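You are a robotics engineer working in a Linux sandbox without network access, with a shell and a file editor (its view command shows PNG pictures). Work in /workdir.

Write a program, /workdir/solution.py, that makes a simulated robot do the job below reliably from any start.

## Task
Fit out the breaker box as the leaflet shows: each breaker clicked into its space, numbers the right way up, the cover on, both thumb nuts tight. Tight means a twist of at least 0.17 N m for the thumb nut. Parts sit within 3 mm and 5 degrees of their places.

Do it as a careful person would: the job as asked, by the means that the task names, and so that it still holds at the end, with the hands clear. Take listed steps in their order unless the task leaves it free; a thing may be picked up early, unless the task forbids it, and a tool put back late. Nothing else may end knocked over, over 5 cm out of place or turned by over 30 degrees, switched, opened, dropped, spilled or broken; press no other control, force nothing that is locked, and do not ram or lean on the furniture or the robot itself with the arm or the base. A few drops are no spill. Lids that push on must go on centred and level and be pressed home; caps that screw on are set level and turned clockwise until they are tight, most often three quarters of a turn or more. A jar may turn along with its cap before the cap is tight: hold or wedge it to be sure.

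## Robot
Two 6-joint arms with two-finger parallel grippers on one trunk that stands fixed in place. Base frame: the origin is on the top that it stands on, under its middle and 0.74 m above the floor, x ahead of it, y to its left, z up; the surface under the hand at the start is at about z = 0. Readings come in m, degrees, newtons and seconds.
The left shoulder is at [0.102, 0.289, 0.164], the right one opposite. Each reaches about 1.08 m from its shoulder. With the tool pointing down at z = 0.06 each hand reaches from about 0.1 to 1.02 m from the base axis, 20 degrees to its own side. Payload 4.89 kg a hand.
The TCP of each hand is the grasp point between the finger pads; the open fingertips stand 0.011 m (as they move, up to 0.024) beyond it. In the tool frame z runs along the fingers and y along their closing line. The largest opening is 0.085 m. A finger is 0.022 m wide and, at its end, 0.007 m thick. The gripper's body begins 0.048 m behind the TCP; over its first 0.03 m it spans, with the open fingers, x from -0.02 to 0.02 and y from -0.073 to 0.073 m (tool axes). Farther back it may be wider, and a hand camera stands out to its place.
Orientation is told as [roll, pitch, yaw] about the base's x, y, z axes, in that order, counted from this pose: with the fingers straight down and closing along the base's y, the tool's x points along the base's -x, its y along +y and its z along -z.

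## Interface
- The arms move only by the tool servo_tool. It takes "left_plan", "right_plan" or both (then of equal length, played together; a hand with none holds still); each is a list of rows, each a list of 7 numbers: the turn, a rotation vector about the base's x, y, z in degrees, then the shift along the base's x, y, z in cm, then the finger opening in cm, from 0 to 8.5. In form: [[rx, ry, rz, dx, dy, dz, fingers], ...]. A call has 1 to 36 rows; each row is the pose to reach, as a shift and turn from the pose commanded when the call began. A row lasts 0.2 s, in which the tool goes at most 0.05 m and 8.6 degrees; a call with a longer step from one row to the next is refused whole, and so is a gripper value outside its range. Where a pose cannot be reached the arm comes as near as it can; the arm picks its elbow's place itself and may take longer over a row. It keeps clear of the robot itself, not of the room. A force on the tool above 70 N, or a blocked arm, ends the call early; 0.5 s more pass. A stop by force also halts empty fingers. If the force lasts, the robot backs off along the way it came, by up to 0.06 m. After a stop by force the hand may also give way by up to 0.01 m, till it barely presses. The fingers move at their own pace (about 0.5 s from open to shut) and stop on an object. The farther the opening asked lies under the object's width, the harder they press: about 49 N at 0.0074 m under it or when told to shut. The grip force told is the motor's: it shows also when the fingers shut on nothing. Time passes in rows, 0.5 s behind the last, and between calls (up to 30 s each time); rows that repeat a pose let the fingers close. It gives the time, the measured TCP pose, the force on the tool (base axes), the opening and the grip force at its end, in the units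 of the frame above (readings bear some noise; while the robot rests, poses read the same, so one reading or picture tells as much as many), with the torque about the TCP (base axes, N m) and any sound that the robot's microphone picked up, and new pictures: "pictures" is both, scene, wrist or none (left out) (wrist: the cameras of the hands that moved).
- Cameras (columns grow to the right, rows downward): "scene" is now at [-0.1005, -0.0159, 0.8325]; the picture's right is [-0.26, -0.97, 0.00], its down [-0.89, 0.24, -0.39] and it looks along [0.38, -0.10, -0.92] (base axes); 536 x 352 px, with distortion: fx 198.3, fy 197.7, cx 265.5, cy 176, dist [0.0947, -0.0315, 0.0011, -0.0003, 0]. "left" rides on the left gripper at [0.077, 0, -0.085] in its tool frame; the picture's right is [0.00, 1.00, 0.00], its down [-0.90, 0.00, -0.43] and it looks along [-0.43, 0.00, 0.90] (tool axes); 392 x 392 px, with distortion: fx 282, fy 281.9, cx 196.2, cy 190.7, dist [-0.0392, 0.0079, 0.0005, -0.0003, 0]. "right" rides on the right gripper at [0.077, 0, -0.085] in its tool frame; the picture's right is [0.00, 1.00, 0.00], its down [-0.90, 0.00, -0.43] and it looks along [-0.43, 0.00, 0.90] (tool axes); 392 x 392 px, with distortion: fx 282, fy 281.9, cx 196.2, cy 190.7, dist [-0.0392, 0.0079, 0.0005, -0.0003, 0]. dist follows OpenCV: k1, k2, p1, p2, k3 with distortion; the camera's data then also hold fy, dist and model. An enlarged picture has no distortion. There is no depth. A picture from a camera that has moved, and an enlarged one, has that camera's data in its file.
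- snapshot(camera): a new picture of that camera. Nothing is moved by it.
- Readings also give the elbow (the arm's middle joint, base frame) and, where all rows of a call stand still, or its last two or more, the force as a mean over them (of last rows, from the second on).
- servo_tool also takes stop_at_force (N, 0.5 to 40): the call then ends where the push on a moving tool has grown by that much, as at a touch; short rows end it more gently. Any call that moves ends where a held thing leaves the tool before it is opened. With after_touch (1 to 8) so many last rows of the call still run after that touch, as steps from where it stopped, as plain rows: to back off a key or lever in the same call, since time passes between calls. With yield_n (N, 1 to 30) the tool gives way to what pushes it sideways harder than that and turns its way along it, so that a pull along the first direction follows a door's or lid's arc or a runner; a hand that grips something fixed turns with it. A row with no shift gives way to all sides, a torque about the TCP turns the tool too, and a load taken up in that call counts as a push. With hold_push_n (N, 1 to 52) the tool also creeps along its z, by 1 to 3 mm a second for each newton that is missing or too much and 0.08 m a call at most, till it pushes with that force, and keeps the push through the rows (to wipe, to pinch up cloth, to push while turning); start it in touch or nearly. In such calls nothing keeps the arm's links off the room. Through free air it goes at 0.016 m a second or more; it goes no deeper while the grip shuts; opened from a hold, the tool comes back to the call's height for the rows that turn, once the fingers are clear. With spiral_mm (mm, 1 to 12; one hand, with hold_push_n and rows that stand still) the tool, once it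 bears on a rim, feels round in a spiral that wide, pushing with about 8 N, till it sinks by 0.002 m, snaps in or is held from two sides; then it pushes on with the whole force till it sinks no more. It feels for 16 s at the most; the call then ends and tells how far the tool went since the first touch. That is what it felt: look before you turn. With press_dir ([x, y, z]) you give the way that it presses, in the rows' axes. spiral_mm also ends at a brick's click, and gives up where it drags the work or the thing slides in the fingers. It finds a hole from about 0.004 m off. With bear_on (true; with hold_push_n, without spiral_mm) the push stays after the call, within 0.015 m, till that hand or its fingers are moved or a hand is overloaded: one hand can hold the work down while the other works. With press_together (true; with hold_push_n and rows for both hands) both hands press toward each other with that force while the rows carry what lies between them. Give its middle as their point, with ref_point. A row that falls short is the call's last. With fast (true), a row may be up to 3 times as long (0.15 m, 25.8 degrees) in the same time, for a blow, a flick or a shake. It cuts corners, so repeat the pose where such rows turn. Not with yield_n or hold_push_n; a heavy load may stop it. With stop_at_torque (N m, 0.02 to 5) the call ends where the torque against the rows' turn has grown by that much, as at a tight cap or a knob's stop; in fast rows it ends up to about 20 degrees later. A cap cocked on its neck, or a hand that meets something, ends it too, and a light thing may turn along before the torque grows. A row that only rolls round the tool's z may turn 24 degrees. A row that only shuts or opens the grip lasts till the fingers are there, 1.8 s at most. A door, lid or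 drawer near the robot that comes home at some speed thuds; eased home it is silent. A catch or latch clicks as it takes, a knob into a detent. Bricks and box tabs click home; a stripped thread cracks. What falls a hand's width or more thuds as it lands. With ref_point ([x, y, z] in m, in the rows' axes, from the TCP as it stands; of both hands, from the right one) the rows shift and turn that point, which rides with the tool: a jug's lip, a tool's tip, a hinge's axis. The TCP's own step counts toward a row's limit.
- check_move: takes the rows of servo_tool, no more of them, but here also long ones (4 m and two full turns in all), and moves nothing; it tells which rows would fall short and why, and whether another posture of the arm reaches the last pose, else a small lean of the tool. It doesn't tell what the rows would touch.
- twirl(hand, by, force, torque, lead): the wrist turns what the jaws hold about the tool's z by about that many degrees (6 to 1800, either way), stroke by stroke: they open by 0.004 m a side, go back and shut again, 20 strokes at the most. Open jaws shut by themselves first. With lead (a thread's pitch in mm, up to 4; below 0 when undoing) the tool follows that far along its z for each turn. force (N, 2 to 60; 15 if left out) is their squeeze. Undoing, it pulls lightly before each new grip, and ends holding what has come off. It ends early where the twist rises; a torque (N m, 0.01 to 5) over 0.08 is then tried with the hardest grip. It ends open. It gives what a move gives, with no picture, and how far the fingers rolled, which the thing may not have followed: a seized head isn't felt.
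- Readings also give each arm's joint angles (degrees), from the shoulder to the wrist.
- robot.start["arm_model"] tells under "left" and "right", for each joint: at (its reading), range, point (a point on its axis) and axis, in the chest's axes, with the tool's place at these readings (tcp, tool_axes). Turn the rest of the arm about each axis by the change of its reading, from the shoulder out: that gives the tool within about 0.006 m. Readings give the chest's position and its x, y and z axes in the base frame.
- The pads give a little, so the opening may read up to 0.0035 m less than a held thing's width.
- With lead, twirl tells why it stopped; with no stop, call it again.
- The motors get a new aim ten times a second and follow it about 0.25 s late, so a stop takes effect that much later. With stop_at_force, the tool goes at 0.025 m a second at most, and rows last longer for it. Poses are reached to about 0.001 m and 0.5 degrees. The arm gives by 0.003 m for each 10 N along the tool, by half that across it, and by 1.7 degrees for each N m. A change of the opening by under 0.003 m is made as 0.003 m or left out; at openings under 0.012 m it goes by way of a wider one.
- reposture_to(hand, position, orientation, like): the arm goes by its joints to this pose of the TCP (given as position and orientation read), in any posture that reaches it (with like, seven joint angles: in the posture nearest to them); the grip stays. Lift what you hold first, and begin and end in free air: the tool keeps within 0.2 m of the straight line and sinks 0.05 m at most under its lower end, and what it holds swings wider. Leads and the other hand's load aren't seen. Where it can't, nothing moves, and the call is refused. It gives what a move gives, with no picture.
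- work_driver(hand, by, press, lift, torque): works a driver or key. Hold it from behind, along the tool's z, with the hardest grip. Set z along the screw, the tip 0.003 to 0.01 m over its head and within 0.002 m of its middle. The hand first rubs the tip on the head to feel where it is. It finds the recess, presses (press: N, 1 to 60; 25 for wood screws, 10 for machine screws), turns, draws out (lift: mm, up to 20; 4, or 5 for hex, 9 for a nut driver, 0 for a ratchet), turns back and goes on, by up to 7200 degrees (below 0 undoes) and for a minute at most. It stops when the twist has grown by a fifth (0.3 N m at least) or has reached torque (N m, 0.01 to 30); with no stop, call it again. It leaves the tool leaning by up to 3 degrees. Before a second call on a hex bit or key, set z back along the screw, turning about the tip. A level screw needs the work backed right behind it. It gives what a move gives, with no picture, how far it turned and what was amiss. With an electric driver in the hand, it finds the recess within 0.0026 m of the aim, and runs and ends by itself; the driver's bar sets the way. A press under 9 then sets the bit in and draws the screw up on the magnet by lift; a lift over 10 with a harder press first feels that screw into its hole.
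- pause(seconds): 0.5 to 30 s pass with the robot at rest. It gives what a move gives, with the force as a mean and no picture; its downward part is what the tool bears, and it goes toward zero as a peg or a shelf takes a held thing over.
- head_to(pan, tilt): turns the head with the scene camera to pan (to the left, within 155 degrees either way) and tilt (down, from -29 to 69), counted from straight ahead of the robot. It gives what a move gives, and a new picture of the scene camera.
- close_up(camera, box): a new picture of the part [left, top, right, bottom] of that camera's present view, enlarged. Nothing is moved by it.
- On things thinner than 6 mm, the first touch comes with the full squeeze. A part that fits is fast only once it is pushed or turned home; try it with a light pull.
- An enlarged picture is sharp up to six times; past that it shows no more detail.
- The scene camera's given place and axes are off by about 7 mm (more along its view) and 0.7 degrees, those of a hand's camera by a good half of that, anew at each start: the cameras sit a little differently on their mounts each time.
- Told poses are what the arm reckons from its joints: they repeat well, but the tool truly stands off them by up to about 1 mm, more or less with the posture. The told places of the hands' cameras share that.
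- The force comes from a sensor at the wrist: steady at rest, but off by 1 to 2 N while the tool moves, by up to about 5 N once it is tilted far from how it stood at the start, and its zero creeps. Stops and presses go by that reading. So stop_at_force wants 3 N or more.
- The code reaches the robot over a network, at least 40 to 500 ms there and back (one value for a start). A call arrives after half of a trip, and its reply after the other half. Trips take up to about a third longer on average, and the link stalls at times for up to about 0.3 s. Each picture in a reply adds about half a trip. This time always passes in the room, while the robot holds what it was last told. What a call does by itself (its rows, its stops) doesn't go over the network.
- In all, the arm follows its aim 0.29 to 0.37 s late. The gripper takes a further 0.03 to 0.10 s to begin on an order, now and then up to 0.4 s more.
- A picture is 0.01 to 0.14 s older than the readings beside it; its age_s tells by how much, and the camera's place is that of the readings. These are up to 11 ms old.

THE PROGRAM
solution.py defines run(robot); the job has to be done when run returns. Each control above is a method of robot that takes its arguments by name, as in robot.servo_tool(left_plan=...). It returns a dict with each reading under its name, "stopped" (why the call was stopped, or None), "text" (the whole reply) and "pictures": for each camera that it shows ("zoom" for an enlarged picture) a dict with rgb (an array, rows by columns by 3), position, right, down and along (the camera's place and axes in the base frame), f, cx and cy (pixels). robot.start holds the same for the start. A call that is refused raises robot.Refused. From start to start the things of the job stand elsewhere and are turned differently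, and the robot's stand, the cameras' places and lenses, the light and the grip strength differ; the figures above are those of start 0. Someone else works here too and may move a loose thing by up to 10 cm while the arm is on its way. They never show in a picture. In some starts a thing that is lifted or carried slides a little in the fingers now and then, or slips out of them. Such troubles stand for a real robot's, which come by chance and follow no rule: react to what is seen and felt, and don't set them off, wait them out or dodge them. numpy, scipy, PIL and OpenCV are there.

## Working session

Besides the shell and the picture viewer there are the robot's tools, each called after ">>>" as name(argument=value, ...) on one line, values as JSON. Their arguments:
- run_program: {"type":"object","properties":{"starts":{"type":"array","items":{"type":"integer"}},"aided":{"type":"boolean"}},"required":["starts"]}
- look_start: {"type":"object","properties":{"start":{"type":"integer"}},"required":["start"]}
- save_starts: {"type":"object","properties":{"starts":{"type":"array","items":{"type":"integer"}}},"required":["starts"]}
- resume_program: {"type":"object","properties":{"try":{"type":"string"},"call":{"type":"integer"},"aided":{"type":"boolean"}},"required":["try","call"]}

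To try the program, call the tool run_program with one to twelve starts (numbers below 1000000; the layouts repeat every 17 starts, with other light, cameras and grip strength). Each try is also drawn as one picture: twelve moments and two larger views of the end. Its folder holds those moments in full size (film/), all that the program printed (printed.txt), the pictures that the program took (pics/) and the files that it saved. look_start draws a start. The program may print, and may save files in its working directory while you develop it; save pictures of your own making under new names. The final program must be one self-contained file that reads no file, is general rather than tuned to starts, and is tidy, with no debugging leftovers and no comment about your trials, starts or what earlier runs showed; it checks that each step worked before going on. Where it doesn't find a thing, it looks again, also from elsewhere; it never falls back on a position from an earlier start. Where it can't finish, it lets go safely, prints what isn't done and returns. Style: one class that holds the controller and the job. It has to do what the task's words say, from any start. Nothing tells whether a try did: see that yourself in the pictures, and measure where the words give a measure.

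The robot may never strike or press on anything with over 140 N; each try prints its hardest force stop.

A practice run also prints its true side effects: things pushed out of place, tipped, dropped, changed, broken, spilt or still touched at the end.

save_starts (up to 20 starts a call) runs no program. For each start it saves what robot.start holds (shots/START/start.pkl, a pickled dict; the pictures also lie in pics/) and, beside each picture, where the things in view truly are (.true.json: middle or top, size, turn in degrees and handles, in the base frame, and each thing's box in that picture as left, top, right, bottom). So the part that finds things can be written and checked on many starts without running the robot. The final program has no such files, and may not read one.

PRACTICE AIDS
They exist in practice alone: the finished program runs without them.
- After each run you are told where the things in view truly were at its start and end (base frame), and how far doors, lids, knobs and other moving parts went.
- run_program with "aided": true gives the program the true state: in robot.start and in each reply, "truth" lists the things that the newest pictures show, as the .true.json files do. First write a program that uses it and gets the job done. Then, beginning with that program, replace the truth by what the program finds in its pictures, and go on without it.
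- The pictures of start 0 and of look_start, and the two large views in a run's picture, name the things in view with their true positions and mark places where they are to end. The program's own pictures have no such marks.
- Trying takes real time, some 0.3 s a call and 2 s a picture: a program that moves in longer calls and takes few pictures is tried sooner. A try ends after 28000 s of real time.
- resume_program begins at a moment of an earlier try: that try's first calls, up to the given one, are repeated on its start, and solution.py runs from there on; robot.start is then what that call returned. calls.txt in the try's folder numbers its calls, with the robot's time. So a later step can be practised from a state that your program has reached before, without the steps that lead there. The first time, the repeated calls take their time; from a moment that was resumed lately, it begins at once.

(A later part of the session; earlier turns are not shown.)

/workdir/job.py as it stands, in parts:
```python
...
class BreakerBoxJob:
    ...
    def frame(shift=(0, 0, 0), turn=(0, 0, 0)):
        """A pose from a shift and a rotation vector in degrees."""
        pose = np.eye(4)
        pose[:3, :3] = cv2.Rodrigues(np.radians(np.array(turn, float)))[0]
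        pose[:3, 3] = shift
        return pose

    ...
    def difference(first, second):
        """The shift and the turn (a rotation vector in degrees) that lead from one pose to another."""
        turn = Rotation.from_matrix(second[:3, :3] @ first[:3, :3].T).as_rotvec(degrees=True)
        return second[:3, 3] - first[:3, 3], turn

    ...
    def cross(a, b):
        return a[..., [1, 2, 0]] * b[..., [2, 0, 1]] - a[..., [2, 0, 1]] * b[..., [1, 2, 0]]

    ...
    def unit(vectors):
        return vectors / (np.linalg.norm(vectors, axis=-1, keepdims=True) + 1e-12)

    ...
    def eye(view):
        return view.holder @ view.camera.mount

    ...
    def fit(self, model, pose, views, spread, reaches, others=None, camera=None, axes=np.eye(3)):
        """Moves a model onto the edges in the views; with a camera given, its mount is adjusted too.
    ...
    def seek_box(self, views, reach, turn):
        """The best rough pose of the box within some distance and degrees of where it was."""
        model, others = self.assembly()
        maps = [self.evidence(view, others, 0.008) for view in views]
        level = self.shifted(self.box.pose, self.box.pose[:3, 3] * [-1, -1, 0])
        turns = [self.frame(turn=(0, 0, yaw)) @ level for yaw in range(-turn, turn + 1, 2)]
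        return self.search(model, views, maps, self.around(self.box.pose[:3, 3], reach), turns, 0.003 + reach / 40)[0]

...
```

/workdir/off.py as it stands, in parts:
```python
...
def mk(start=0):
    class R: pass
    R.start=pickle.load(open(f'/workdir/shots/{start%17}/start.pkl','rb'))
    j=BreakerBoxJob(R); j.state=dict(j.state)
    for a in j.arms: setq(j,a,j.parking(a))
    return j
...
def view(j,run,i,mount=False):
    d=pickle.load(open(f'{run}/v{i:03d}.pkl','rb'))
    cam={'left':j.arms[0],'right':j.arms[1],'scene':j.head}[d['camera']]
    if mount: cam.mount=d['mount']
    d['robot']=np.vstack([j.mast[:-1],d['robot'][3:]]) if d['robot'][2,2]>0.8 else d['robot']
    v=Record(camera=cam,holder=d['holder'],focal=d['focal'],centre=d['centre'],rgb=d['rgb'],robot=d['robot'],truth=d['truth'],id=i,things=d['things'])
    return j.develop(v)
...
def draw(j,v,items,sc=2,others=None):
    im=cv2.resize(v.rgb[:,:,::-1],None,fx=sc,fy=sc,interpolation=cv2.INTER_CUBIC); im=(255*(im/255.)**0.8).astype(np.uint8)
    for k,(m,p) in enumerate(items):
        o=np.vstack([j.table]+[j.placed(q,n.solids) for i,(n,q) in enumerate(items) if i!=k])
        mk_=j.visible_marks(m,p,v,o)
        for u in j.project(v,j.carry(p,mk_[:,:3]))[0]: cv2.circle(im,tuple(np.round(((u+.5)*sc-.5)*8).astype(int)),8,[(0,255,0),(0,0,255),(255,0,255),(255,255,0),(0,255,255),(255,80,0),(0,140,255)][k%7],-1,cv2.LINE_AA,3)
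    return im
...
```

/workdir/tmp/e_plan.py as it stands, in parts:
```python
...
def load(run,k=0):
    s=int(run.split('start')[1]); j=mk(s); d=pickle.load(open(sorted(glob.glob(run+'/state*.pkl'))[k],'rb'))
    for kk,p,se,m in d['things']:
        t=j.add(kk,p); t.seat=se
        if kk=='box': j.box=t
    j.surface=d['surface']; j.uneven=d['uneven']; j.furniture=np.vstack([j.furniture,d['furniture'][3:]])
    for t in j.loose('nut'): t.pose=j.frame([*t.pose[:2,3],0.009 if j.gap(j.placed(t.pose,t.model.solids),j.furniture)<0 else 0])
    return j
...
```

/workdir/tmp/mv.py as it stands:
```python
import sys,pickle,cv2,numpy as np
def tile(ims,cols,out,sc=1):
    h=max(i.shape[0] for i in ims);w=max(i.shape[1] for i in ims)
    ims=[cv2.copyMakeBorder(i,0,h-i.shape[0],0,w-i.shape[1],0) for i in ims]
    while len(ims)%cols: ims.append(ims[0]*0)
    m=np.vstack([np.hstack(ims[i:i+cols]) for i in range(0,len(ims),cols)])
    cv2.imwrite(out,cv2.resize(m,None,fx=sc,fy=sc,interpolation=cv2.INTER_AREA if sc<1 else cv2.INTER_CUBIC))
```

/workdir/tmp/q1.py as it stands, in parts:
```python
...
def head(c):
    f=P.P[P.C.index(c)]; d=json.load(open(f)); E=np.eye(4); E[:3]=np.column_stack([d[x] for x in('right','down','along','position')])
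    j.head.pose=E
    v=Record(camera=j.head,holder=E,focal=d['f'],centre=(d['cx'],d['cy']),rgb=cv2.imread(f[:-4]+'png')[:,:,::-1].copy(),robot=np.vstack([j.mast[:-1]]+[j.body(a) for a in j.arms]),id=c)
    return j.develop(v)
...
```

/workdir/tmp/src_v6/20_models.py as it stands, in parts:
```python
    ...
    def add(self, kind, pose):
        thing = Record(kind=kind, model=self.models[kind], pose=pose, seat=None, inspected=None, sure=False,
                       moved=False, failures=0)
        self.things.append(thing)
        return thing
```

```bash
cd /workdir; echo "Dev.TIME_LIMIT=420" > tmp/t_short.py; python build.py tmp/t_short.py; cat src/70_handle.py
```

```text
1958 lines

    # ------------------------------------------------------------------ handling the parts

    def holding(self, arm):
        width = arm.load.grasp.width
        return max(width - 0.005, 0.0012) < self.reading(arm, "opening") < width + 0.003

    def check_grip(self, arm, slipped):
        """Gives the load up as lost, and notes where, if it is no longer between the fingers."""
        if slipped:
            self.call("servo_tool", **self.plan_rows(arm, [arm.aim] * 3))
        if not self.holding(arm):
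            load, arm.load = arm.load, None
            self.lost = self.carry(self.tool(arm) @ load.pose, load.thing.model.middle)
            self.forget(load.thing)
            arm.grip = min(self.WIDE, float(self.reading(arm, "opening")) + 0.008)
            raise RuntimeError(f"the {load.thing.kind} has slipped out")

    def pick(self, arm, thing, grasp):
        """Takes a part, after a last look at it from just above, and lifts it. A grasp that fails gets a strike."""
        model, others, goal = thing.model, self.obstacles(thing), thing.pose @ grasp.pose
        way = self.access(arm, thing, thing.pose, grasp, others)
        if way is None:
            raise RuntimeError(f"there is no room to take the {thing.kind} that way")
        above = self.shifted(goal, (0, 0, way.height))
        arm.failed.append(goal)
        arm.grip = way.opening
        self.travel(arm, way.hover)
        if not self.reaches(arm, goal, above):
            arm.failed.append(goal)
            raise RuntimeError(f"the {arm.name} arm doesn't reach the {thing.kind} that way")
        pose, support, count = self.fit(model, thing.pose, [self.picture(arm)], (1, 1, 0.3, 0.2, 0.2, 1),
                                        (2.5, 2, 1.5), others)
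        if count > 20 and (support < 0.45 or self.apart(pose, thing.pose)[0] > 0.003):
            raise RuntimeError(f"the {thing.kind} has been moved")
        if self.slide(arm, goal, stop_at_force=7):
            if self.apart(self.tool(arm), goal)[0] > 0.006:
                raise RuntimeError(f"a finger met something on its way to the {thing.kind}")
            self.slide(arm, arm.aim @ self.frame((0, 0, -0.004)))
        self.set_grip(arm, 0)
        pose = self.between_pads(np.linalg.inv(self.tool(arm)) @ thing.pose, grasp)
        arm.load = Record(thing=thing, grasp=grasp, pose=pose, origin=thing.pose, looks=model)
        if not self.holding(arm):
            arm.load, arm.grip = None, way.opening
            raise RuntimeError(f"the fingers missed the {thing.kind}")
        self.note_load(arm, self.picture(arm))
        self.lift_off(arm)
        arm.failed.pop()
        self.slide(arm, above, step=0.015)

    def lift_off(self, arm):
        """The first, careful part of a lift; what doesn't come is left where it is."""
        kind = arm.load.thing.kind
        if self.slide(arm, self.shifted(arm.aim, (0, 0, 0.015)), step=0.004, stop_at_force=14):
            self.let_go(arm)
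            raise RuntimeError(f"the {kind} is stuck")

    def between_pads(self, pose, grasp):
        """A thing's pose in the tool once the pads have centred and squared it."""
        ideal = np.linalg.inv(grasp.pose)
        shift, turn = self.difference(ideal, pose)
        return self.frame(ideal[:3, 3] + shift * [1, 0, 1], turn * [0, 1, 0]) @ self.shifted(ideal, -ideal[:3, 3])

    def note_load(self, arm, view):
        """Notes just how the load looks in the fingers, to tell later how far it has slid."""
        load, tool, others = arm.load, self.tool(arm), self.obstacles()[1:]
        spread = np.minimum(load.thing.model.slack, (1, 0.2, 0.2, 0.05, 0.05, 0.05))
        pose, support, _ = self.fit(load.thing.model, tool @ load.pose, [view], spread, (2, 1.5, 1), others,
                                    axes=tool[:3, :3])
        if support > 0.5:
            load.pose, load.looks = np.linalg.inv(tool) @ pose, self.as_seen(load.thing.model, pose, view, others)

    def check_load(self, arm, view):
        """Measures how the load sits in the fingers, where it may have slid along the pads or turned between them.

        Gives how far it has slid since it was last measured.
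        """
        load, tool, model, before = arm.load, self.tool(arm), arm.load.thing.model, arm.load.pose

        def refit(looks, pose, reaches):
            return self.fit(looks, tool @ pose, [view], model.slack, reaches, axes=tool[:3, :3])

        def improved(best, looks, turns):
            slips = itertools.product((-0.005, 0, 0.005), (0, 0.003, 0.006), turns)
            other = max((refit(looks, self.frame((x, 0, z), (0, turn, 0)) @ before, (4, 3, 2, 1.5, 1, 1))
                         for x, z, turn in slips), key=lambda result: result[1])
            return other if other[1] > best[1] + 0.04 else best

        best = refit(load.looks, before, (2, 1.5, 1.2, 1, 1, 1))
        if best[1] < 0.9:
            best = improved(best, load.looks, [0])
        if best[1] < 0.7:
            best = improved(best, model, (-16, -8, 0, 8, 16))
            load.looks = self.as_seen(model, best[0], view, self.table) if best[1] > 0.6 else load.looks
        if best[1] > 0.45:
            load.pose = np.linalg.inv(tool) @ best[0]
        return self.apart(before, load.pose)[0]

    def present_grasp(self, arm):
        return Record(pose=np.linalg.inv(arm.load.pose), width=arm.load.grasp.width, cost=0)

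    def let_go(self, arm):
        """Opens the fingers and draws them back along their length."""
        load, arm.load = arm.load, None
        load.thing.pose, load.thing.inspected = self.tool(arm) @ load.pose, None
        self.set_grip(arm, load.grasp.width + (0.012 if load.thing.kind == "nut" else 0.008))
        self.slide(arm, arm.aim @ self.frame((0, 0, -self.HOVER)), step=0.02)

    def set_down(self, arm, place):
        """Stands the load on the table at a pose, feeling for the touch."""
        def tool(height):
            return self.shifted(place @ np.linalg.inv(arm.load.pose), (0, 0, height))

        planned = tool(0)
        arm.failed.append(planned)
        self.travel(arm, self.inverse(arm, tool(0.04)))
        self.check_load(arm, self.picture(arm))
        slid = (np.array(self.apart(planned, tool(0))) > (0.003, 2)).any()
        fits = not slid or self.access(arm, arm.load.thing, self.shifted(place, self.TOUCH_DOWN),
                                       self.present_grasp(arm), self.obstacles())
        if not fits or not self.reaches(arm, tool(0), tool(0) @ self.frame((0, 0, -self.HOVER))):
            arm.failed.append(planned)
            raise RuntimeError(f"the {arm.load.thing.kind} can't be set down there as it sits in the fingers")
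        arm.failed.pop()
        self.slide(arm, tool(0.018))
        self.slide(arm, tool(-0.006), step=0.003, stop_at_force=4)
        arm.load.thing.moved = True
        self.let_go(arm)

    def line_up(self, arm, seat, height):
        """Brings the load over its seat in the box, by pictures of both. Gives the tool's pose when it is home."""
        def home():
            return self.box.pose @ seat @ np.linalg.inv(arm.load.pose)

        for _ in range(4):
            self.travel(arm, self.inverse(arm, self.shifted(home(), (0, 0, height))))
            view = self.picture(arm)
            self.check_load(arm, view)
            if arm.load.thing.kind != "cover" and not self.check_box([view]):
                raise RuntimeError("the box isn't in sight")
            distance, angle = self.apart(arm.aim, self.shifted(home(), (0, 0, height)))
            if distance < 0.004 and angle < 3:
                return home()
        raise RuntimeError(f"the {arm.load.thing.kind} can't be lined up with its place")

    def height_over(self, arm, home):
        return self.tool(arm)[2, 3] - home[2, 3]

    def nudges(self):
        """Small shifts along and across the box to try, in turn, when a part lands on an edge."""
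        steps = [(0, 0), (0.8, 0), (-0.8, 0), (0, 1.2), (0, -1.2), (1.6, 0), (-1.6, 0), (0, 2.4), (0, -2.4)]
        return [self.box.pose[:3, :2] @ step / 1000 for step in steps]

    def feel_down(self, arm, goal, clear, force):
        """Moves to a height over a pose, then down till the load touches. Gives the height that is left."""
        self.slide(arm, self.shifted(goal, (0, 0, clear)))
        self.slide(arm, self.shifted(goal, (0, 0, -0.003)), step=0.003, stop_at_force=force)
        return self.height_over(arm, goal)

    def ease_up(self, arm):
        self.slide(arm, self.shifted(arm.aim, (0, 0, 0.004)))

    def plug_breaker(self, arm, seat):
        """Lowers a breaker between its neighbours onto the bus and presses it. Tells whether it has clicked."""
        home, nudges = self.line_up(arm, seat, 0.08), self.nudges()
        last, height = 0.08, self.feel_down(arm, home, 0.068, 8)
        if height > 0.005 and self.check_load(arm, self.picture(arm)) > 0.0025:
            return False
        while height > 0.005:
            self.ease_up(arm)
            if height > last - 0.003:
                nudges.pop(0)
            if not nudges:
                return False
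            last, height = height, self.feel_down(arm, self.shifted(home, nudges[0]), height + 0.004, 8)
        touch = self.tool(arm)
        for depth in (0.006, 0.010, 0.014, 0.017):
            if "snap" not in self.heard:
                self.slide(arm, self.shifted(touch, (0, 0, -depth)), step=0.002)
        self.slide(arm, self.tool(arm))
        return "snap" in self.heard

    def preview(self, arm, tool):
        """Measures the box from where the hand will stand with the cover, which then hides most of it."""
        arm.grip = self.WIDE
        self.travel(arm, self.inverse(arm, self.shifted(tool, (0, 0, 0.04))))
        if not self.check_box([self.picture(arm)]):
            raise RuntimeError("the box isn't in sight")

    def lay_cover(self, arm, seat):
        """Lowers the cover, the held end first so that the slot finds its way along the breakers."""
        home, clear = self.line_up(arm, seat, 0.04), 0.022
        tab = self.carry(home @ arm.load.pose, arm.load.grasp.pose[:3, 3] * [1, 0, 0])
        hinge = self.unit(self.cross(self.box.pose[:3, 3] - tab, np.array([0, 0, 1.0])))
        slanted = self.frame(tab, 2 * hinge) @ self.shifted(home, -tab)
        for nudge in self.nudges():
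            if self.feel_down(arm, self.shifted(slanted, nudge), clear, 4) < 0.003:
                self.slide(arm, self.shifted(home, nudge), stop_at_force=6)
                return True
            self.slide(arm, self.shifted(arm.aim, (0, 0, clear - self.height_over(arm, slanted))))
        return False

    def twirl(self, arm, by, torque):
        """Turns a nut on. Gives how far the fingers rolled and why they stopped, if they did."""
        reply = self.call("twirl", hand=arm.name, by=by, force=15, torque=torque, lead=1)
        return reply["fingers rolled"], reply["stopped"] or ""

    def tighten(self, arm):
        """Turns a nut on till it stops, then tries it again, harder if the grip holds.

        Gives how far the fingers rolled and whether it is tight; one that stops within a few turns has only jammed.
        """
        rolled = 0
        while rolled < 4000:
            angle, stop = self.twirl(arm, 720, self.NUT_TORQUES[1])
            rolled += max(100, angle)
            if stop and "torque asked" not in stop:
                break
            trials = (self.twirl(arm, 30, torque)[1] for torque in self.NUT_TORQUES)
            if (stop or rolled > 2800) and any("torque asked" in trial for trial in trials):
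                return rolled, rolled > 1000
        return rolled, False

    def screw_nut(self, arm, seat):
        """Sets a nut on its stud, where it sinks deeper than with its rim on the tip, and turns it till it is tight."""
        home = self.line_up(arm, seat, 0.03)
        on_tip = self.feel_down(arm, home @ self.frame((0, 0.0055, 0)), 0.014, 4)
        self.ease_up(arm)
        if self.feel_down(arm, home, on_tip + 0.004, 4) > on_tip - 0.0014:
            self.play(arm, [arm.aim] * 3, hold_push_n=6, spiral_mm=4)
            arm.aim = self.tool(arm)
        if not 0.002 < self.height_over(arm, home) < on_tip - 0.0014:
            return False
        rolled, tight = self.tighten(arm)
        if not tight:
            self.call("twirl", hand=arm.name, by=-min(rolled + 360, 1800), force=30, lead=-1)
        arm.aim = self.tool(arm)
        if not tight:
            self.set_grip(arm, 0)
            self.lift_off(arm)
        return tight
```

>>> run_program(starts=[310], aided=true)

```text
start 310: the program ran to its end; ended at 439 s after 116 calls; force stops 0; side effects: none; picture: runs/031_start310/film.png
truly, at the start (base frame, m): breaker box middle [0.294, -0.018, 0.034], turned -17.0 degrees; slotted steel cover middle [0.35, -0.355, 0.036], turned -94.0 degrees; ground-fault breaker middle [0.262, 0.184, 0.021], turned 44.0 degrees; single breaker middle [0.426, 0.385, 0.016], turned 35.0 degrees; double breaker middle [0.223, 0.352, 0.034], turned 101.0 degrees; ground-fault breaker middle [0.412, 0.291, 0.018], turned 0.0 degrees; single breaker middle [0.34, 0.174, 0.044], turned -90.0 degrees; single breaker middle [0.23, 0.242, 0.044], turned -90.0 degrees; ground-fault breaker middle [0.417, 0.214, 0.018], turned 0.0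 degrees; thumb nut middle [0.153, -0.281, 0.008], turned 57.0 degrees; thumb nut middle [0.197, -0.304, 0.011], turned 21.0 degrees; leaflet middle [0.56, -0.05, 0.133], turned -90.0 degrees; breaker board middle [0.285, 0.26, 0.005], turned -90.0 degrees
truly, at the end (base frame, m): breaker box middle [0.294, -0.018, 0.034], turned -17.0 degrees; slotted steel cover middle [0.35, -0.355, 0.036], turned -94.0 degrees; ground-fault breaker middle [0.262, 0.184, 0.021], turned -19.0 degrees; single breaker middle [0.426, 0.385, 0.016], turned 35.0 degrees; double breaker middle [0.32, 0.419, 0.035], turned 30.0 degrees; ground-fault breaker middle [0.412, 0.291, 0.018], turned 0.0 degrees; single breaker middle [0.34, 0.174, 0.044], turned -90.0 degrees; single breaker middle [0.233, 0.238, 0.044], turned -90.0 degrees; ground-fault breaker middle [0.417, 0.214, 0.018], turned 0.0 degrees; thumb nut middle [0.153, -0.281, 0.008], turned 57.0 degrees; thumb nut middle [0.197, -0.304, 0.011], turned 21.0 degrees
[71 268s] the single has been moved
Stopped, as no way was found to bring the double to its place. Not done: the double breaker in space 3, the ground-fault breaker in space 1, the ground-fault breaker in space 4, the ground-fault breaker in space 7, the single breaker in space 2, the single breaker in space 5, the single breaker in space 6, the cover, the upper nut, the lower nut.
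```

```bash
cd /workdir; cut -c1-260 runs/031_start310/log.txt | head -70
```

```text
[6 18s] detect  1 v [1] ['leaflet@[549.6, -43.3, 135.3] tilt 61']
[7 18s] detect  1 v [2] ['box@[288.6, -14.1, 27.5] tilt 0']
[17 44s] calibrate right True 0.91/2410 0.74/2410 0.91/2410 best 0.91 of 4 [294.5, -18.4, 1.7] -16.53
[31 89s] calibrate left True 0.88/2290 0.71/2324 0.47/2335 best 0.88 of 4 [295.0, -17.8, 0.3] -16.7
[35 101s] detect  3 v [14] ['nut@[145.3, -271.6, 8.9] tilt 0', 'nut@[187.7, -293.6, 13.5] tilt 50', 'cover@[347.8, -349.1, 19.0] tilt 1']
[36 101s] detect  7 v [15] ['ground-fault@[250.2, 185.6, 15.0] tilt 91', 'single@[325.6, 175.3, 35.6] tilt 0', 'double@[212.4, 352.6, 25.1] tilt 90', 'ground-fault@[394.2, 290.1, 19.4] tilt 88', 'single@[219.0, 241.8, 34.5] tilt 0', 'ground-fault@[401.1, 215.9
[42 120s] detect  7 v [15, 16, 17, 18] ['single@[340.1, 174.9, 44.1] tilt 0', 'ground-fault@[411.9, 291.9, 19.2] tilt 88']
[42 120s] detect  5 v [15, 16, 17, 18] []
[45 144s] detect  5 v [19] ['ground-fault@[249.9, 185.6, 15.3] tilt 91', 'single@[218.4, 241.1, 34.7] tilt 0', 'single@[228.1, -67.9, 42.7] tilt 105', 'ground-fault@[371.5, 218.4, 45.2] tilt 80']
[51 163s] detect  5 v [19, 20, 21, 22] ['ground-fault@[416.2, 215.3, 18.1] tilt 92']
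[51 163s] detect  4 v [19, 20, 21, 22] []
[54 190s] detect  4 v [23] ['single@[228.2, -67.7, 43.4] tilt 106', 'single@[345.2, -102.5, 43.9] tilt 98']
[60 208s] detect  4 v [23, 24, 25, 26] []
[60 208s] detect  4 v [23, 24, 25, 26] []
[62 235s] detect  4 v [27] ['ground-fault@[694.0, 235.4, 43.1] tilt 90']
[63 235s] detect  3 v [28] []
[64 235s] detect  3 v [29] ['single@[189.5, -57.0, 42.2] tilt 90']
[64 235s] === install double [-25.4, 0.0, 11.0] real 408
[64 235s] plan right single@[189.5, -57.0, 42.2] tilt 90 w25 lean 8 to [230.0, -177.0] lean 8 up 0 cpu 9.6
   refit single@[187.4, -57.3, 50.8] tilt 90 True 0.50/160 0.51/163 0.49/163 v [30, 31] moved 8.8
[68 263s] plan right single@[187.4, -57.3, 50.8] tilt 90 w25 lean 3 to [230.0, -177.0] lean 0 up 0 cpu 2.5
[71 268s] MISHAP the single has been moved 0.35/84 v 32 lost None
[71 268s] plan right single@[187.4, -57.3, 50.8] tilt 90 w25 lean 3 to [230.0, -177.0] lean 0 up 0 cpu 1.8
   refit single@[187.4, -57.3, 50.8] tilt 90 False 0.31/224 0.32/222 0.29/231 v [33, 34] moved 0.0
[75 277s] detect  1 v [33, 34] []
[83 302s] detect FALLEN ['double', 'single', 'single'] [0.027, 0.347, -0.217, 0.103] cpu 43 3 v [35, 36, 37, 38] []
[86 344s] detect  1 v [39] ['double@[212.0, 352.3, 25.1] tilt 90']
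[86 344s] plan right double@[212.0, 352.3, 25.1] tilt 90 w76 lean 38 to [320.0, 420.0] lean 52 up 1 cpu 0.6
   refit double@[212.0, 352.3, 25.1] tilt 90 False 0.20/369 0.26/366 0.23/374 v [40, 41] moved 0.0
[91 369s] detect  1 v [40, 41] ['double@[222.5, 352.3, 33.8] tilt 90']
[91 369s] plan left double@[222.5, 352.3, 33.8] tilt 90 w44 lean 45 to [320.0, 420.0] lean 45 up 1 cpu 0.5
   refit double@[222.3, 352.6, 33.3] tilt 90 True 0.81/248 0.80/246 0.86/246 v [42, 43] moved 0.5
[97 397s] plan left double@[222.3, 352.6, 33.3] tilt 90 w44 lean 45 to [320.0, 420.0] lean 45 up 1 cpu 0.5
   hover 0.95/176 v 44
   grip v45 0.94/90 marks 74 change [-1.2, -0.1, 0.2] [-0.0, -0.0, -0.0] open 44.0
   load v46 0.97/73 change [-0.2, 0.0, 0.2] [0.0, -0.0, 0.0] vs ideal [-1.3, -0.1, 0.4] [-0.0, -0.1, -0.0] open 44.0
      * [111 427s] servo_tool left p [325.0, 423.1, 72.4] F [0.1, -0.8, -0.5] T [0.15, -0.12, -0.1] open 44.0 ["stopped in row 9 (left hand): the force on the tool changed by as much as was asked; the commanded pose now lies on the row's line, as far along as 
Traceback (most recent call last):
  File "solution.py", line 1826, in work
    self.install(*left[0][1:])
    ~~~~~~~~~~~~^^^^^^^^^^^^^^
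  File "solution.py", line 1935, in install
    return super().install(kind,seats)
           ~~~~~~~~~~~~~~~^^^^^^^^^^^^
  File "solution.py", line 1804, in install
    raise LookupError(f"no way was found to bring the {kind} to its place")
LookupError: no way was found to bring the double to its place

[116 439s] END real 743
```

```bash
cd /workdir; cat > tmp/q2.py <<'E'
from off import *
run='runs/031_start310'; j=mk(310)
for i in (13,14,15,16):
    d=pickle.load(open(f'{run}/v{i:03d}.pkl','rb')); print(i,d['camera'],j.difference(np.eye(4) if d['camera']=='scene' else j.CAMERA_MOUNT,d['mount']),d['focal'],d['rgb'].shape)
v=view(j,run,13,True); d=pickle.load(open(f'{run}/v013.pkl','rb'))
box=[p for k,p,s in d['things'] if k=='box'][0]; j.box=j.add('box',box); m0=j.head.mount.copy()
ims=[draw(j,v,[(j.box.model,box)])]
r=j.fit(j.box.model,box,[v],[0.01]*6,(6,5,4,3,2,2),camera=j.head); print(r[1:],j.difference(np.eye(4),j.head.mount))
ims.append(draw(j,v,[(j.box.model,box)]))
cv2.imwrite('tmp/a.png',np.hstack(ims))
E
PYTHONPATH=$PYTHONPATH:/workdir/tmp OMP_NUM_THREADS=1 python tmp/q2.py; cat src/20_models.py | sed -n 60,163p
```

```text
13 scene (array([0., 0., 0.]), array([0., 0., 0.])) 627.7 (351, 536, 3)
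14 scene (array([0., 0., 0.]), array([0., 0., 0.])) 550.5 (351, 536, 3)
15 scene (array([0., 0., 0.]), array([0., 0., 0.])) 602.3 (351, 536, 3)
16 left (array([-0.005,  0.003,  0.003]), array([-0.547, -0.24 , -0.504])) 272.7 (392, 392, 3)
(np.float32(0.57634515), 465) (array([ 0.01 , -0.002, -0.006]), array([-0.055, -0.616,  0.643]))
        edges = (self.prism(side, -half, half, axis=0, bevel=0.9)
                 + self.prism(self.rectangle(-toggle, toggle, -3.5, 7), 60, 69, bevel=0.9, parts="ts")
                 + self.prism(self.rectangle(-9, 9, -18.5, -9.5), 60, 60, parts="t", shine=1))
        across = (4 - half, half - 4)
        spots = (self.patch(body, across, (-33, 33), [45]) + self.patch(body, across, [-5, 10], [60], weight=0.5)
                 + self.patch(body, across, (-30, 0, 30), [0], (0, 0, -1))
                 + self.patch(lever, [0], [2], [69], weight=2))
        for way in (-1, 1):
            spots += (self.patch(body, [way * half], (-33, 0, 33), (5, 40), (way, 0, 0))
                      + self.patch(body, [way * half], (-17, 17), [55], (way, 0, 0))
                      + self.patch(body, across, [way * 38], (6, 39), (0, way, 0))
                      + self.patch(lever, [way * toggle], [2], [65], (way, 0, 0), weight=2)
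                      + self.patch(lever, [0], [1.75 + way * 5.25], [65], (0, way, 0)))
        blocks = [(-half, half, -38, 38, 0, 45), (-half, half, -22, 22, 45, 60), (-toggle, toggle, -3.5, 7, 60, 69)]
        rests = [self.frame((0, 0, height / 1000 + 0.005), turn) @ self.frame((0, 0, -0.028))
                 for height, turn in ((28, (0, 0, 0)), (half, (0, 90, 0)), (38, (90, 0, 0)))]
        handles = [((0, 0, 22.5), (0, 0, 0), (half, 38, 22.5)), ((0, 0, 52.5), (0, 0, 0), (half, 22, 7.5)),
                   ((0, 0, 22.5), (0, 0, 90), (38, half, 22.5)), ((0, 0, 30), (0, 0, 90), (22, half, 30)),
                   *(((0, y, 22.5), (90, 0, 0), (half, 22.5, 8)) for y in (-30, 30))]
        return self.model(blocks, edges, spots, 3.5, rests=rests, yaws=range(0, 360, 10), step=0.006,
                          spread=(6, 6, 5, 8, 8, 8), flat=2.5, slack=(2, 0.1, 2, 0.1, 3, 0.1),
                          twin=self.frame(turn=(0, 0, 180)), grasps=self.breaker_grasps(half), tips=180,
                          faces=[(0, 0, 1), (1, 0, 0), (-1, 0, 0), (0, 1, 0), (0, -1, 0)], handles=handles)

    def box_model(self):
        edges = (self.prism(self.rectangle(-125, 125, -85, 85), 0, 55)
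                 + self.prism(self.rectangle(-122, 122, -82, 82)[::-1], 3, 55, parts="t"))
        spots = self.patch("copper", np.arange(-76.2, 77, 25.4), [16], [11], weight=2)
        for _, x in self.SPACES:
            edges += self.prism(self.rectangle(x - 10, x + 10, -26, -10), 11, 11, parts="t", shine=1)
            spots += self.patch("light", [x], [-18], [11], weight=2)
        spots += self.patch("grey", (-115, -60, 0, 60, 115), (-75, 75), [55])
        blocks = [(-125, 125, -85, 85, 0, 3), (-110, 110, -45, 45, 0, 11)]
        for way in (-1, 1):
            blocks += [(122 * way, 125 * way, -85, 85, 0, 55), (-125, 125, 82 * way, 85 * way, 0, 55),
                       (-104, 104, 38.3 * way, 45 * way, 0, 27), (-5, 5, 63 * way, 73 * way, 0, 55),
                       (-3, 3, 65 * way, 71 * way, 55, 67)]
        return self.model(blocks, edges, spots, 5, rests=[np.eye(4)], yaws=range(0, 360, 5), step=0.007,
                          spread=(10, 10, 2, 0.3, 0.3, 5), flat=5)

    def cover_model(self):
        edges = (self.prism(self.rectangle(-125, 125, -85, 85), 0, 2, parts="t")
                 + self.prism(self.rectangle(-102.4, 102.4, -22.9, 22.9)[::-1], 0, 2, parts="t"))
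        spots = (self.patch("grey", (-115, -60, 0, 60, 115), (-78, -30, 30, 78), [2])
                 + self.patch("wood", (-95, 0, 95), (-8, 8), [0]))
        blocks = []
        for way in (-1, 1):
            edges += (self.prism(self.rectangle(60 * way - 25, 60 * way + 25, 55 * way - 11, 55 * way + 11), 2, 2,
                                 parts="t")
                      + self.prism(self.circle(0, 68 * way, 4.3), 2, 2, parts="t")
                      + self.prism(self.rectangle(123.5 * way - 1.5, 123.5 * way + 1.5, -30, 30), 2, 26, parts="t"))
            spots += self.patch("red", 60 * way + np.array([-22, 22]), [55 * way + 6], [2])
            blocks += [(-125, 125, 22.9 * way, 85 * way, 0, 2), (102.4 * way, 125 * way, -85, 85, 0, 2),
                       (122 * way, 125 * way, -30, 30, 0, 26)]
        return self.model(blocks, edges, spots, 5, rests=[self.frame((0, 0, 0.02))], yaws=range(0, 360, 5),
                          step=0.007, spread=(10, 10, 8, 3, 3, 5), flat=0.6, slack=(2, 0.2, 2, 2, 2, 0.2),
                          twin=np.eye(4), grasps=self.cover_grasps(), tips=40, faces=[(0, 0, 1)],
                          handles=[((x, 0, 14), (0, 0, 90), (30, 1.5, 12)) for x in (-123.5, 123.5)])

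    def nut_model(self):
        """A knurled disc on a narrower collar; it rests upright, aslant on the collar, on its side or on its top."""
        edges = (self.prism(self.circle(0, 0, 12.25, 24), 6, 16, bevel=0.5, parts="tb")
                 + self.prism(self.circle(0, 0, 7.5, 16), 0, 6, parts="b")
                 + self.prism(self.circle(0, 0, 3.1), 0, 16, parts="tb", shine=-1))
        spots = self.patch("dark", [0], [0], [16]) + self.patch("dark", [0], [0], [0], (0, 0, -1))
        for x, y in self.circle(0, 0, 1, 8):
            spots += (self.patch("brass", [8.5 * x], [8.5 * y], [16])
                      + self.patch("brass", [9.5 * x], [9.5 * y], [6], (0, 0, -1))
                      + self.patch("brass", [12.2 * x], [12.2 * y], [11], (x, y, 0), 0.5))
        blocks = [(-12, 12, -5, 5, 6, 16), (-5, 5, -12, 12, 6, 16), (-9, 9, -9, 9, 6, 16), (-6, 6, -6, 6, 0, 6)]
        rests = [self.frame((0, 0, height), (tilt, 0, 0)) @ self.frame((0, 0, -0.008))
                 for height, tilt in ((0.012, 0), (0.015, 50), (0.016, 90), (0.012, 180))]
        handles = [((0, 0, 11), (0, 0, spin), (4, 12.5, 5)) for spin in range(0, 180, 15)]
        handles += [((0, 0, 8), (90, 0, 0), (6, 8, 6))] * 3
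        return self.model(blocks, edges, spots, 3, rests=rests, yaws=range(0, 360, 20), step=0.004, handles=handles,
                          spread=(4, 4, 5, 1.2, 1.2, 5), flat=14, slack=(2, 0.2, 0.5, 0.1, 0.7, 0.1),
                          twin=self.frame((0, 0, 0.022), (180, 0, 0)), grasps=self.nut_grasps(), tips=180,
                          faces=[(0, 0, 1), (0, 0, -1)] + [(x, y, 0) for x, y in self.circle(0, 0, 1)])

    def leaflet_model(self):
        """The leaflet in a frame that leans with its face: x across, y up the face from its lower edge."""
        edges = self.prism(self.rectangle(-210, 210, 0, 297), 0, 0, parts="t")
        spots = self.patch("light", np.linspace(-200, 200, 5), (8, 140, 245), [0])
        return self.model([(-210, 210, 0, 300, -10, 0), (-210, 210, 0, 220, -160, 0)], edges, spots, 12,
                          rests=[self.frame((0, 0, 0.005), (61.3, 0, 0))], yaws=range(-120, -59, 3), step=0.01,
                          spread=(15, 15, 0.1, 0.1, 0.1, 4), flat=0)

    def joined(self, parts):
        """One model from (pose, model) pairs."""
        def moved(pose, rows, directions):
            rows = rows.copy()
            rows[:, :3] = self.carry(pose, rows[:, :3])
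            for k in directions:
                rows[:, k:k + 3] = rows[:, k:k + 3] @ pose[:3, :3].T
            return rows
        return Record(solids=np.vstack([self.placed(pose, model.solids) for pose, model in parts]),
                      marks=np.vstack([moved(pose, model.marks, (3, 6, 9)) for pose, model in parts]),
                      spots=np.vstack([moved(pose, model.spots, (3,)) for pose, model in parts]))

    def add(self, kind, pose):
        thing = Record(kind=kind, model=self.models[kind], pose=pose, seat=None, inspected=None, sure=False,
                       moved=False, failures=0)
        self.things.append(thing)
        return thing
```

View /workdir/tmp/a.png

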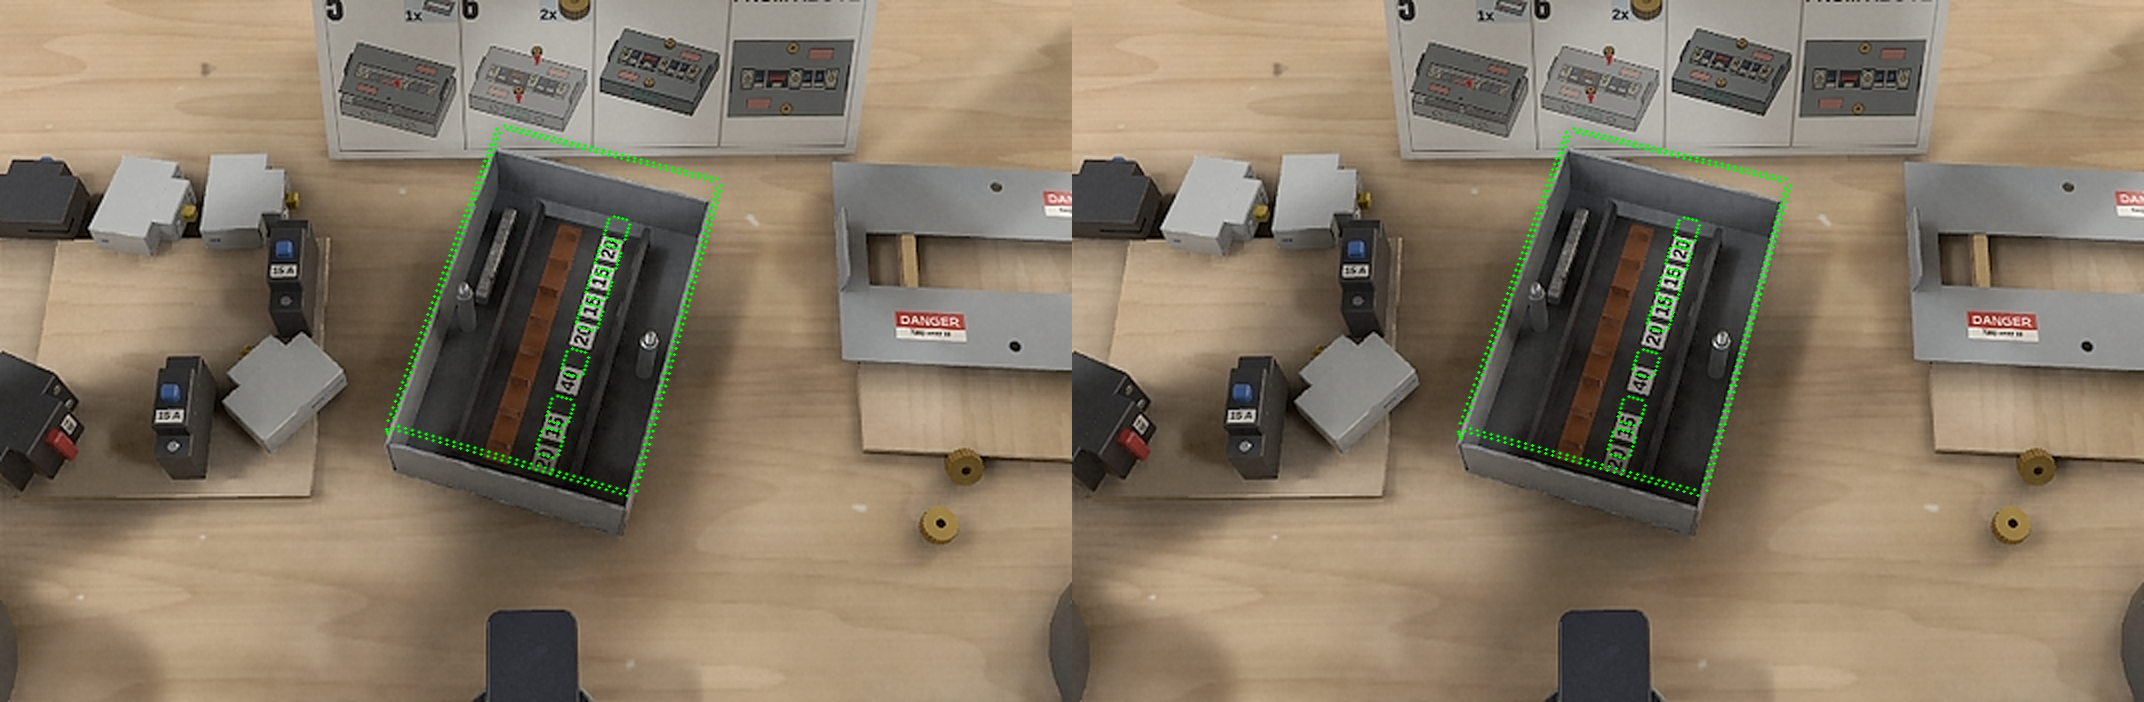

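```bash
cd /workdir; sed -n 6p runs/031_start310/log.txt; cat > tmp/q3.py <<'E'
from off import *
import itertools,os
for run in sorted(glob.glob('runs/0[23]*_start*')):
    if not os.path.exists(run+'/v013.pkl') or int(run[5:8])<21: continue
    D=[pickle.load(open(f'{run}/v{i:03d}.pkl','rb')) for i in range(1,17) if os.path.exists(f'{run}/v{i:03d}.pkl')]
    cams=[d['camera'] for d in D]
    if cams[:3]!=['scene','scene','right']: continue
    i=[k for k in range(3,len(D)) if cams[k]=='scene'][0]
    j=mk(int(run.split('start')[1])); j.head.wood=D[i]['wood']; v=view(j,run,i+1)
    box=[p for k,p,s in D[i]['things'] if k=='box'][0]; j.box=j.add('box',box)
    used=D[i+1]['mount']; j.head.mount=used; su=j.fit(j.box.model,box,[v],[0.01]*6,(2,))[1]
    t=time.process_time(); R=[]
    for a in itertools.product(np.arange(-2.4,2.5,0.6),np.arange(-2.4,2.5,0.6),[0]):
        j.head.mount=j.frame(turn=a); R.append((j.fit(j.box.model,box,[v],[0.01]*6,(7,6,5,4,3,2),camera=j.head)[1],j.head.mount))
    R.sort(key=lambda r:-r[0]); d=j.difference(np.eye(4),R[0][1]); u=j.difference(np.eye(4),used)
    print(run[5:],'used %.2f'%su,np.round(u[0]*1000,1),np.round(u[1],2),'| grid %.2f'%R[0][0],sum(r[0]>R[0][0]-0.03 for r in R),np.round(d[0]*1000,1),np.round(d[1],2),'cpu %.1f'%(time.process_time()-t),flush=True)
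E
PYTHONPATH=$PYTHONPATH:/workdir/tmp OMP_NUM_THREADS=1 python tmp/q3.py
```

```text
[36 101s] detect  7 v [15] ['ground-fault@[250.2, 185.6, 15.0] tilt 91', 'single@[325.6, 175.3, 35.6] tilt 0', 'double@[212.4, 352.6, 25.1] tilt 90', 'ground-fault@[394.2, 290.1, 19.4] tilt 88', 'single@[219.0, 241.8, 34.5] tilt 0', 'ground-fault@[401.1, 215.9, 19.2] tilt 93']
021_start17 used 0.94 [-1.1 -4.8 -1.1] [0.57 0.67 1.19] | grid 0.94 4 [-1.  -4.8 -1.1] [0.57 0.67 1.19] cpu 3.4
021_start19 used 0.94 [ 2.3 -5.7  5. ] [0.34 0.09 0.32] | grid 0.94 2 [ 2.3 -5.7  5. ] [0.34 0.09 0.32] cpu 3.9
021_start20 used 0.93 [0.2 1.8 7.1] [ 0.67 -0.33 -0.39] | grid 0.93 2 [0.2 1.7 7.1] [ 0.66 -0.33 -0.4 ] cpu 3.9
021_start22 used 0.90 [-0.1 -0.3  0.1] [ 0.09 -0.15 -0.76] | grid 0.90 2 [-0.1 -0.3  0.1] [ 0.09 -0.14 -0.76] cpu 3.5
021_start23 used 0.94 [-6.3  2.5  0.8] [ 0.02 -0.6   0.03] | grid 0.94 1 [-6.4  2.6  0.7] [ 0.02 -0.59  0.02] cpu 2.7
021_start25 used 0.99 [ 4.6  3.2 -1.1] [ 0.1  -0.47 -0.  ] | grid 0.99 2 [ 4.5  3.  -1.2] [ 0.09 -0.47 -0.  ] cpu 3.8
021_start28 used 0.92 [ 0.3  4.4 -2. ] [ 0.08 -0.23  0.94] | grid 0.92 4 [ 0.3  4.3 -2. ] [ 0.07 -0.23  0.94] cpu 3.1
021_start29 used 0.93 [ 1.   2.3 -1.1] [-0.53 -0.25 -0.2 ] | grid 0.93 3 [ 1.   2.3 -1.1] [-0.53 -0.25 -0.21] cpu 3.1Traceback (most recent call last):
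  File "/workdir/tmp/q3.py", line 10, in <module>
    box=[p for k,p,s in D[i]['things'] if k=='box'][0]; j.box=j.add('box',box)
        ~~~~~~~~~~~~~~~~~~~~~~~~~~~~~~~~~~~~~~~~~~~^^^
IndexError: list index out of range
```

```bash
cd /workdir; cat > tmp/q3.py <<'E'
from off import *
import itertools,os
for run in sorted(glob.glob('runs/0[23]*_start*'))[::-1]:
    if not os.path.exists(run+'/v013.pkl') or int(run[5:8])<21: continue
    D=[pickle.load(open(f'{run}/v{i:03d}.pkl','rb')) for i in range(1,17) if os.path.exists(f'{run}/v{i:03d}.pkl')]
    cams=[d['camera'] for d in D]
    if cams[:3]!=['scene','scene','right']: continue
    i=[k for k in range(3,len(D)) if cams[k]=='scene'][0]
    B=[p for k,p,s in D[i]['things'] if k=='box']
    if not B: print(run,'no box',cams); continue
    j=mk(int(run.split('start')[1])); j.head.wood=D[i]['wood']; v=view(j,run,i+1)
    box=B[0]; j.box=j.add('box',box)
    used=D[i+1]['mount']; j.head.mount=used; su=j.fit(j.box.model,box,[v],[0.01]*6,(2,))[1]
    t=time.process_time(); R=[]; j.head.mount=np.eye(4)
    eye=j.eye(v); rough=j.seek_box([v],0.045,4)
    seen,true=(j.unit(p[:3,3]-eye[:3,3])@eye[:3,:3] for p in (rough,box)); t0=np.degrees(j.cross(seen,true))
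    for a in itertools.product((0,-.4,.4,-.8,.8),(0,-.4,.4,-.8,.8),[0]):
        j.head.mount=j.frame(turn=t0+a); R.append((j.fit(j.box.model,box,[v],[0.01]*6,(7,6,5,4,3,2,2),camera=j.head)[1],j.head.mount))
    first=R[0][0]
    R.sort(key=lambda r:-r[0]); d=j.difference(np.eye(4),R[0][1]); u=j.difference(np.eye(4),used)
    print(run[5:],'used %.2f'%su,np.round(u[0]*1000,1),np.round(u[1],2),'| first %.2f grid %.2f'%(first,R[0][0]),sum(r[0]>R[0][0]-0.03 for r in R),np.round(d[0]*1000,1),np.round(d[1],2),'cpu %.1f'%(time.process_time()-t),flush=True)
E
PYTHONPATH=$PYTHONPATH:/workdir/tmp OMP_NUM_THREADS=1 python tmp/q3.py
```

```text
031_start310 used 0.42 [0. 0. 0.] [0. 0. 0.] | first 0.94 grid 0.94 6 [ -0.9   2.6 -15.9] [0.97 0.29 0.35] cpu 1.6
028_start223 used 0.93 [2.3 2.7 5.5] [-0.58 -0.41  0.15] | first 0.94 grid 0.94 7 [2.3 2.7 5.5] [-0.58 -0.4   0.15] cpu 1.2
028_start222 used 0.93 [-1.2  1.1 -4.5] [ 0.94  0.21 -0.21] | first 0.94 grid 0.94 7 [-1.3  1.  -4.6] [ 0.93  0.21 -0.21] cpu 1.3
028_start221 used 0.94 [-2.3 -1.2 13.6] [ 0.24 -0.57 -0.77] | first 0.94 grid 0.94 9 [-2.3 -1.2 13.6] [ 0.24 -0.57 -0.77] cpu 1.2
028_start220 used 0.92 [ -4.2   2.1 -10.5] [ 0.24 -0.49 -0.14] | first 0.91 grid 0.92 7 [ -4.2   2.2 -10.4] [ 0.24 -0.49 -0.14] cpu 1.3
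028_start219 used 0.87 [ -3.7   3.7 -23.5] [-0.29 -0.02  1.11] | first 0.87 grid 0.87 7 [ -3.4   3.6 -23.4] [-0.29 -0.03  1.1 ] cpu 1.2
028_start218 used 0.94 [ 1.7 -3.  10.9] [-0.13 -0.2  -0.28] | first 0.94 grid 0.94 7 [ 1.7 -3.  10.9] [-0.13 -0.2  -0.28] cpu 1.2
028_start217 used 0.96 [ 1.4 -3.2  8. ] [ 0.19  0.17 -0.01] | first 0.96 grid 0.96 3 [ 1.4 -3.3  7.9] [ 0.19  0.17 -0.  ] cpu 1.2
028_start216 used 0.95 [ 3.  -6.4 10.8] [ 0.36 -0.13  0.91] | first 0.95 grid 0.95 7 [ 2.9 -6.4 10.8] [ 0.36 -0.12  0.9 ] cpu 1.4
028_start215 used 0.90 [ 3.2  5.3 -4. ] [ 0.34 -0.18  0.27] | first 0.90 grid 0.90 8 [ 3.1  5.2 -4.1] [ 0.33 -0.18  0.27] cpu 1.6
028_start214 used 0.94 [-1.2 -0.3  7.2] [-0.2  -0.19 -0.47] | first 0.94 grid 0.94 7 [-1.1 -0.2  7.3] [-0.2  -0.2  -0.47] cpu 1.8
028_start213 used 0.93 [ 3.   2.3 -2.9] [-0.2  -0.36 -1.46] | first 0.93 grid 0.93 8 [ 3.   2.3 -2.9] [-0.2  -0.36 -1.46] cpu 1.7
028_start212 used 0.93 [ 1.8 -2.8  4.8] [-0.13  0.23 -0.39] | first 0.93 grid 0.93 5 [ 1.8 -2.9  4.7] [-0.13  0.22 -0.39] cpu 1.9
022_start50 used 0.91 [ 0.7 -1.5  6.5] [ 0.44 -0.21  0.46] | first 0.91 grid 0.92 4 [ 0.6 -1.5  6.5] [ 0.44 -0.21  0.47] cpu 1.7
022_start49 used 0.88 [1.5 6.7 3.1] [-0.26  0.16 -0.22] | first 0.89 grid 0.89 3 [1.7 6.7 3.2] [-0.25  0.15 -0.22] cpu 1.7
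022_start48 used 0.96 [ 5.6 -0.2 -4.7] [0.1  0.18 0.1 ] | first 0.96 grid 0.96 8 [ 5.4 -0.1 -4.6] [0.1  0.19 0.1 ] cpu 1.7
022_start47 used 0.95 [-2.2 -0.9  2.9] [0.01 0.51 0.67] | first 0.75 grid 0.95 3 [-2.2 -1.   2.8] [0.   0.51 0.67] cpu 1.7
022_start44 used 0.95 [-2.2 -5.   7.2] [ 0.4  -0.51  0.18] | first 0.71 grid 0.95 6 [-2.2 -4.9  7.3] [ 0.4  -0.51  0.19] cpu 1.8
022_start42 used 0.97 [ 4.4 -2.4 -6.3] [ 0.02 -0.25 -1.06] | first 0.97 grid 0.97 6 [ 4.4 -2.4 -6.3] [ 0.02 -0.25 -1.06] cpu 1.9
022_start41 used 0.94 [-1.1 -2.3  5.3] [-0.74  0.5  -1.27] | first 0.94 grid 0.94 6 [-1.2 -2.3  5.3] [-0.73  0.51 -1.27] cpu 1.9
022_start40 used 0.94 [ 2.3 -4.4 -2.9] [0.05 0.34 0.09] | first 0.95 grid 0.95 4 [ 2.3 -4.4 -3. ] [0.05 0.34 0.09] cpu 1.8
022_start39 used 0.84 [ 1.6 -0.8  1.1] [0.1  0.19 0.17] | first 0.85 grid 0.85 7 [ 1.6 -0.8  1. ] [0.1  0.19 0.18] cpu 1.9
022_start38 used 0.93 [ 0.9 -2.1  3.4] [-0.22 -0.25 -0.49] | first 0.93 grid 0.93 8 [ 1.  -2.   3.5] [-0.22 -0.26 -0.49] cpu 1.8
022_start37 used 0.87 [ 4.6  5.1 -5.8] [ 0.33  0.42 -0.07] | first 0.87 grid 0.87 5 [ 4.5  5.1 -5.8] [ 0.32  0.42 -0.07] cpu 2.0
022_start35 used 0.91 [  1.8   0.3 -10.9] [ 0.47  0.17 -0.19] | first 0.91 grid 0.91 5 [  1.7   0.  -10.9] [ 0.46  0.17 -0.19] cpu 2.1
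021_start33 used 0.90 [-4.  -2.5 -5. ] [-0.02 -0.15  0.18] | first 0.90 grid 0.90 5 [-4.2 -2.4 -5. ] [-0.01 -0.14  0.18] cpu 2.0
021_start32 used 0.87 [ 4.6 -0.8  3.3] [ 0.5  -0.09 -0.09] | first 0.87 grid 0.87 3 [ 4.5 -0.9  3.2] [ 0.49 -0.08 -0.08] cpu 1.8
021_start31 used 0.95 [ 6.  -5.9  8. ] [0.27 0.03 0.09] | first 0.94 grid 0.94 8 [ 6.1 -5.9  8. ] [0.27 0.02 0.1 ] cpu 1.9
runs/021_start30 no box ['scene', 'scene', 'right', 'right', 'right', 'right', 'right', 'scene', 'scene', 'right', 'right', 'right', 'right', 'right', 'left', 'left']
021_start29 used 0.93 [ 1.   2.3 -1.1] [-0.53 -0.25 -0.2 ] | first 0.93 grid 0.93 9 [ 1.   2.3 -1.2] [-0.53 -0.25 -0.2 ] cpu 1.9
021_start28 used 0.92 [ 0.3  4.4 -2. ] [ 0.08 -0.23  0.94] | first 0.92 grid 0.93 9 [ 0.3  4.2 -2. ] [ 0.07 -0.23  0.94] cpu 1.8
021_start25 used 0.99 [ 4.6  3.2 -1.1] [ 0.1  -0.47 -0.  ] | first 0.99 grid 0.99 6 [ 4.6  3.2 -1.1] [ 0.1  -0.48  0.  ] cpu 2.0
021_start23 used 0.94 [-6.3  2.5  0.8] [ 0.02 -0.6   0.03] | first 0.94 grid 0.94 4 [-6.3  2.5  0.8] [ 0.02 -0.6   0.03] cpu 1.6
021_start22 used 0.90 [-0.1 -0.3  0.1] [ 0.09 -0.15 -0.76] | first 0.90 grid 0.91 6 [-0.2 -0.3  0.1] [ 0.09 -0.14 -0.76] cpu 1.1
021_start20 used 0.93 [0.2 1.8 7.1] [ 0.67 -0.33 -0.39] | first 0.93 grid 0.93 7 [0.2 1.8 7.2] [ 0.67 -0.33 -0.39] cpu 1.3
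021_start19 used 0.94 [ 2.3 -5.7  5. ] [0.34 0.09 0.32] | first 0.94 grid 0.94 6 [ 2.3 -5.7  5.1] [0.34 0.09 0.32] cpu 1.2
021_start17 used 0.94 [-1.1 -4.8 -1.1] [0.57 0.67 1.19] | first 0.94 grid 0.94 6 [-1.  -4.8 -1.1] [0.57 0.67 1.19] cpu 1.2
```

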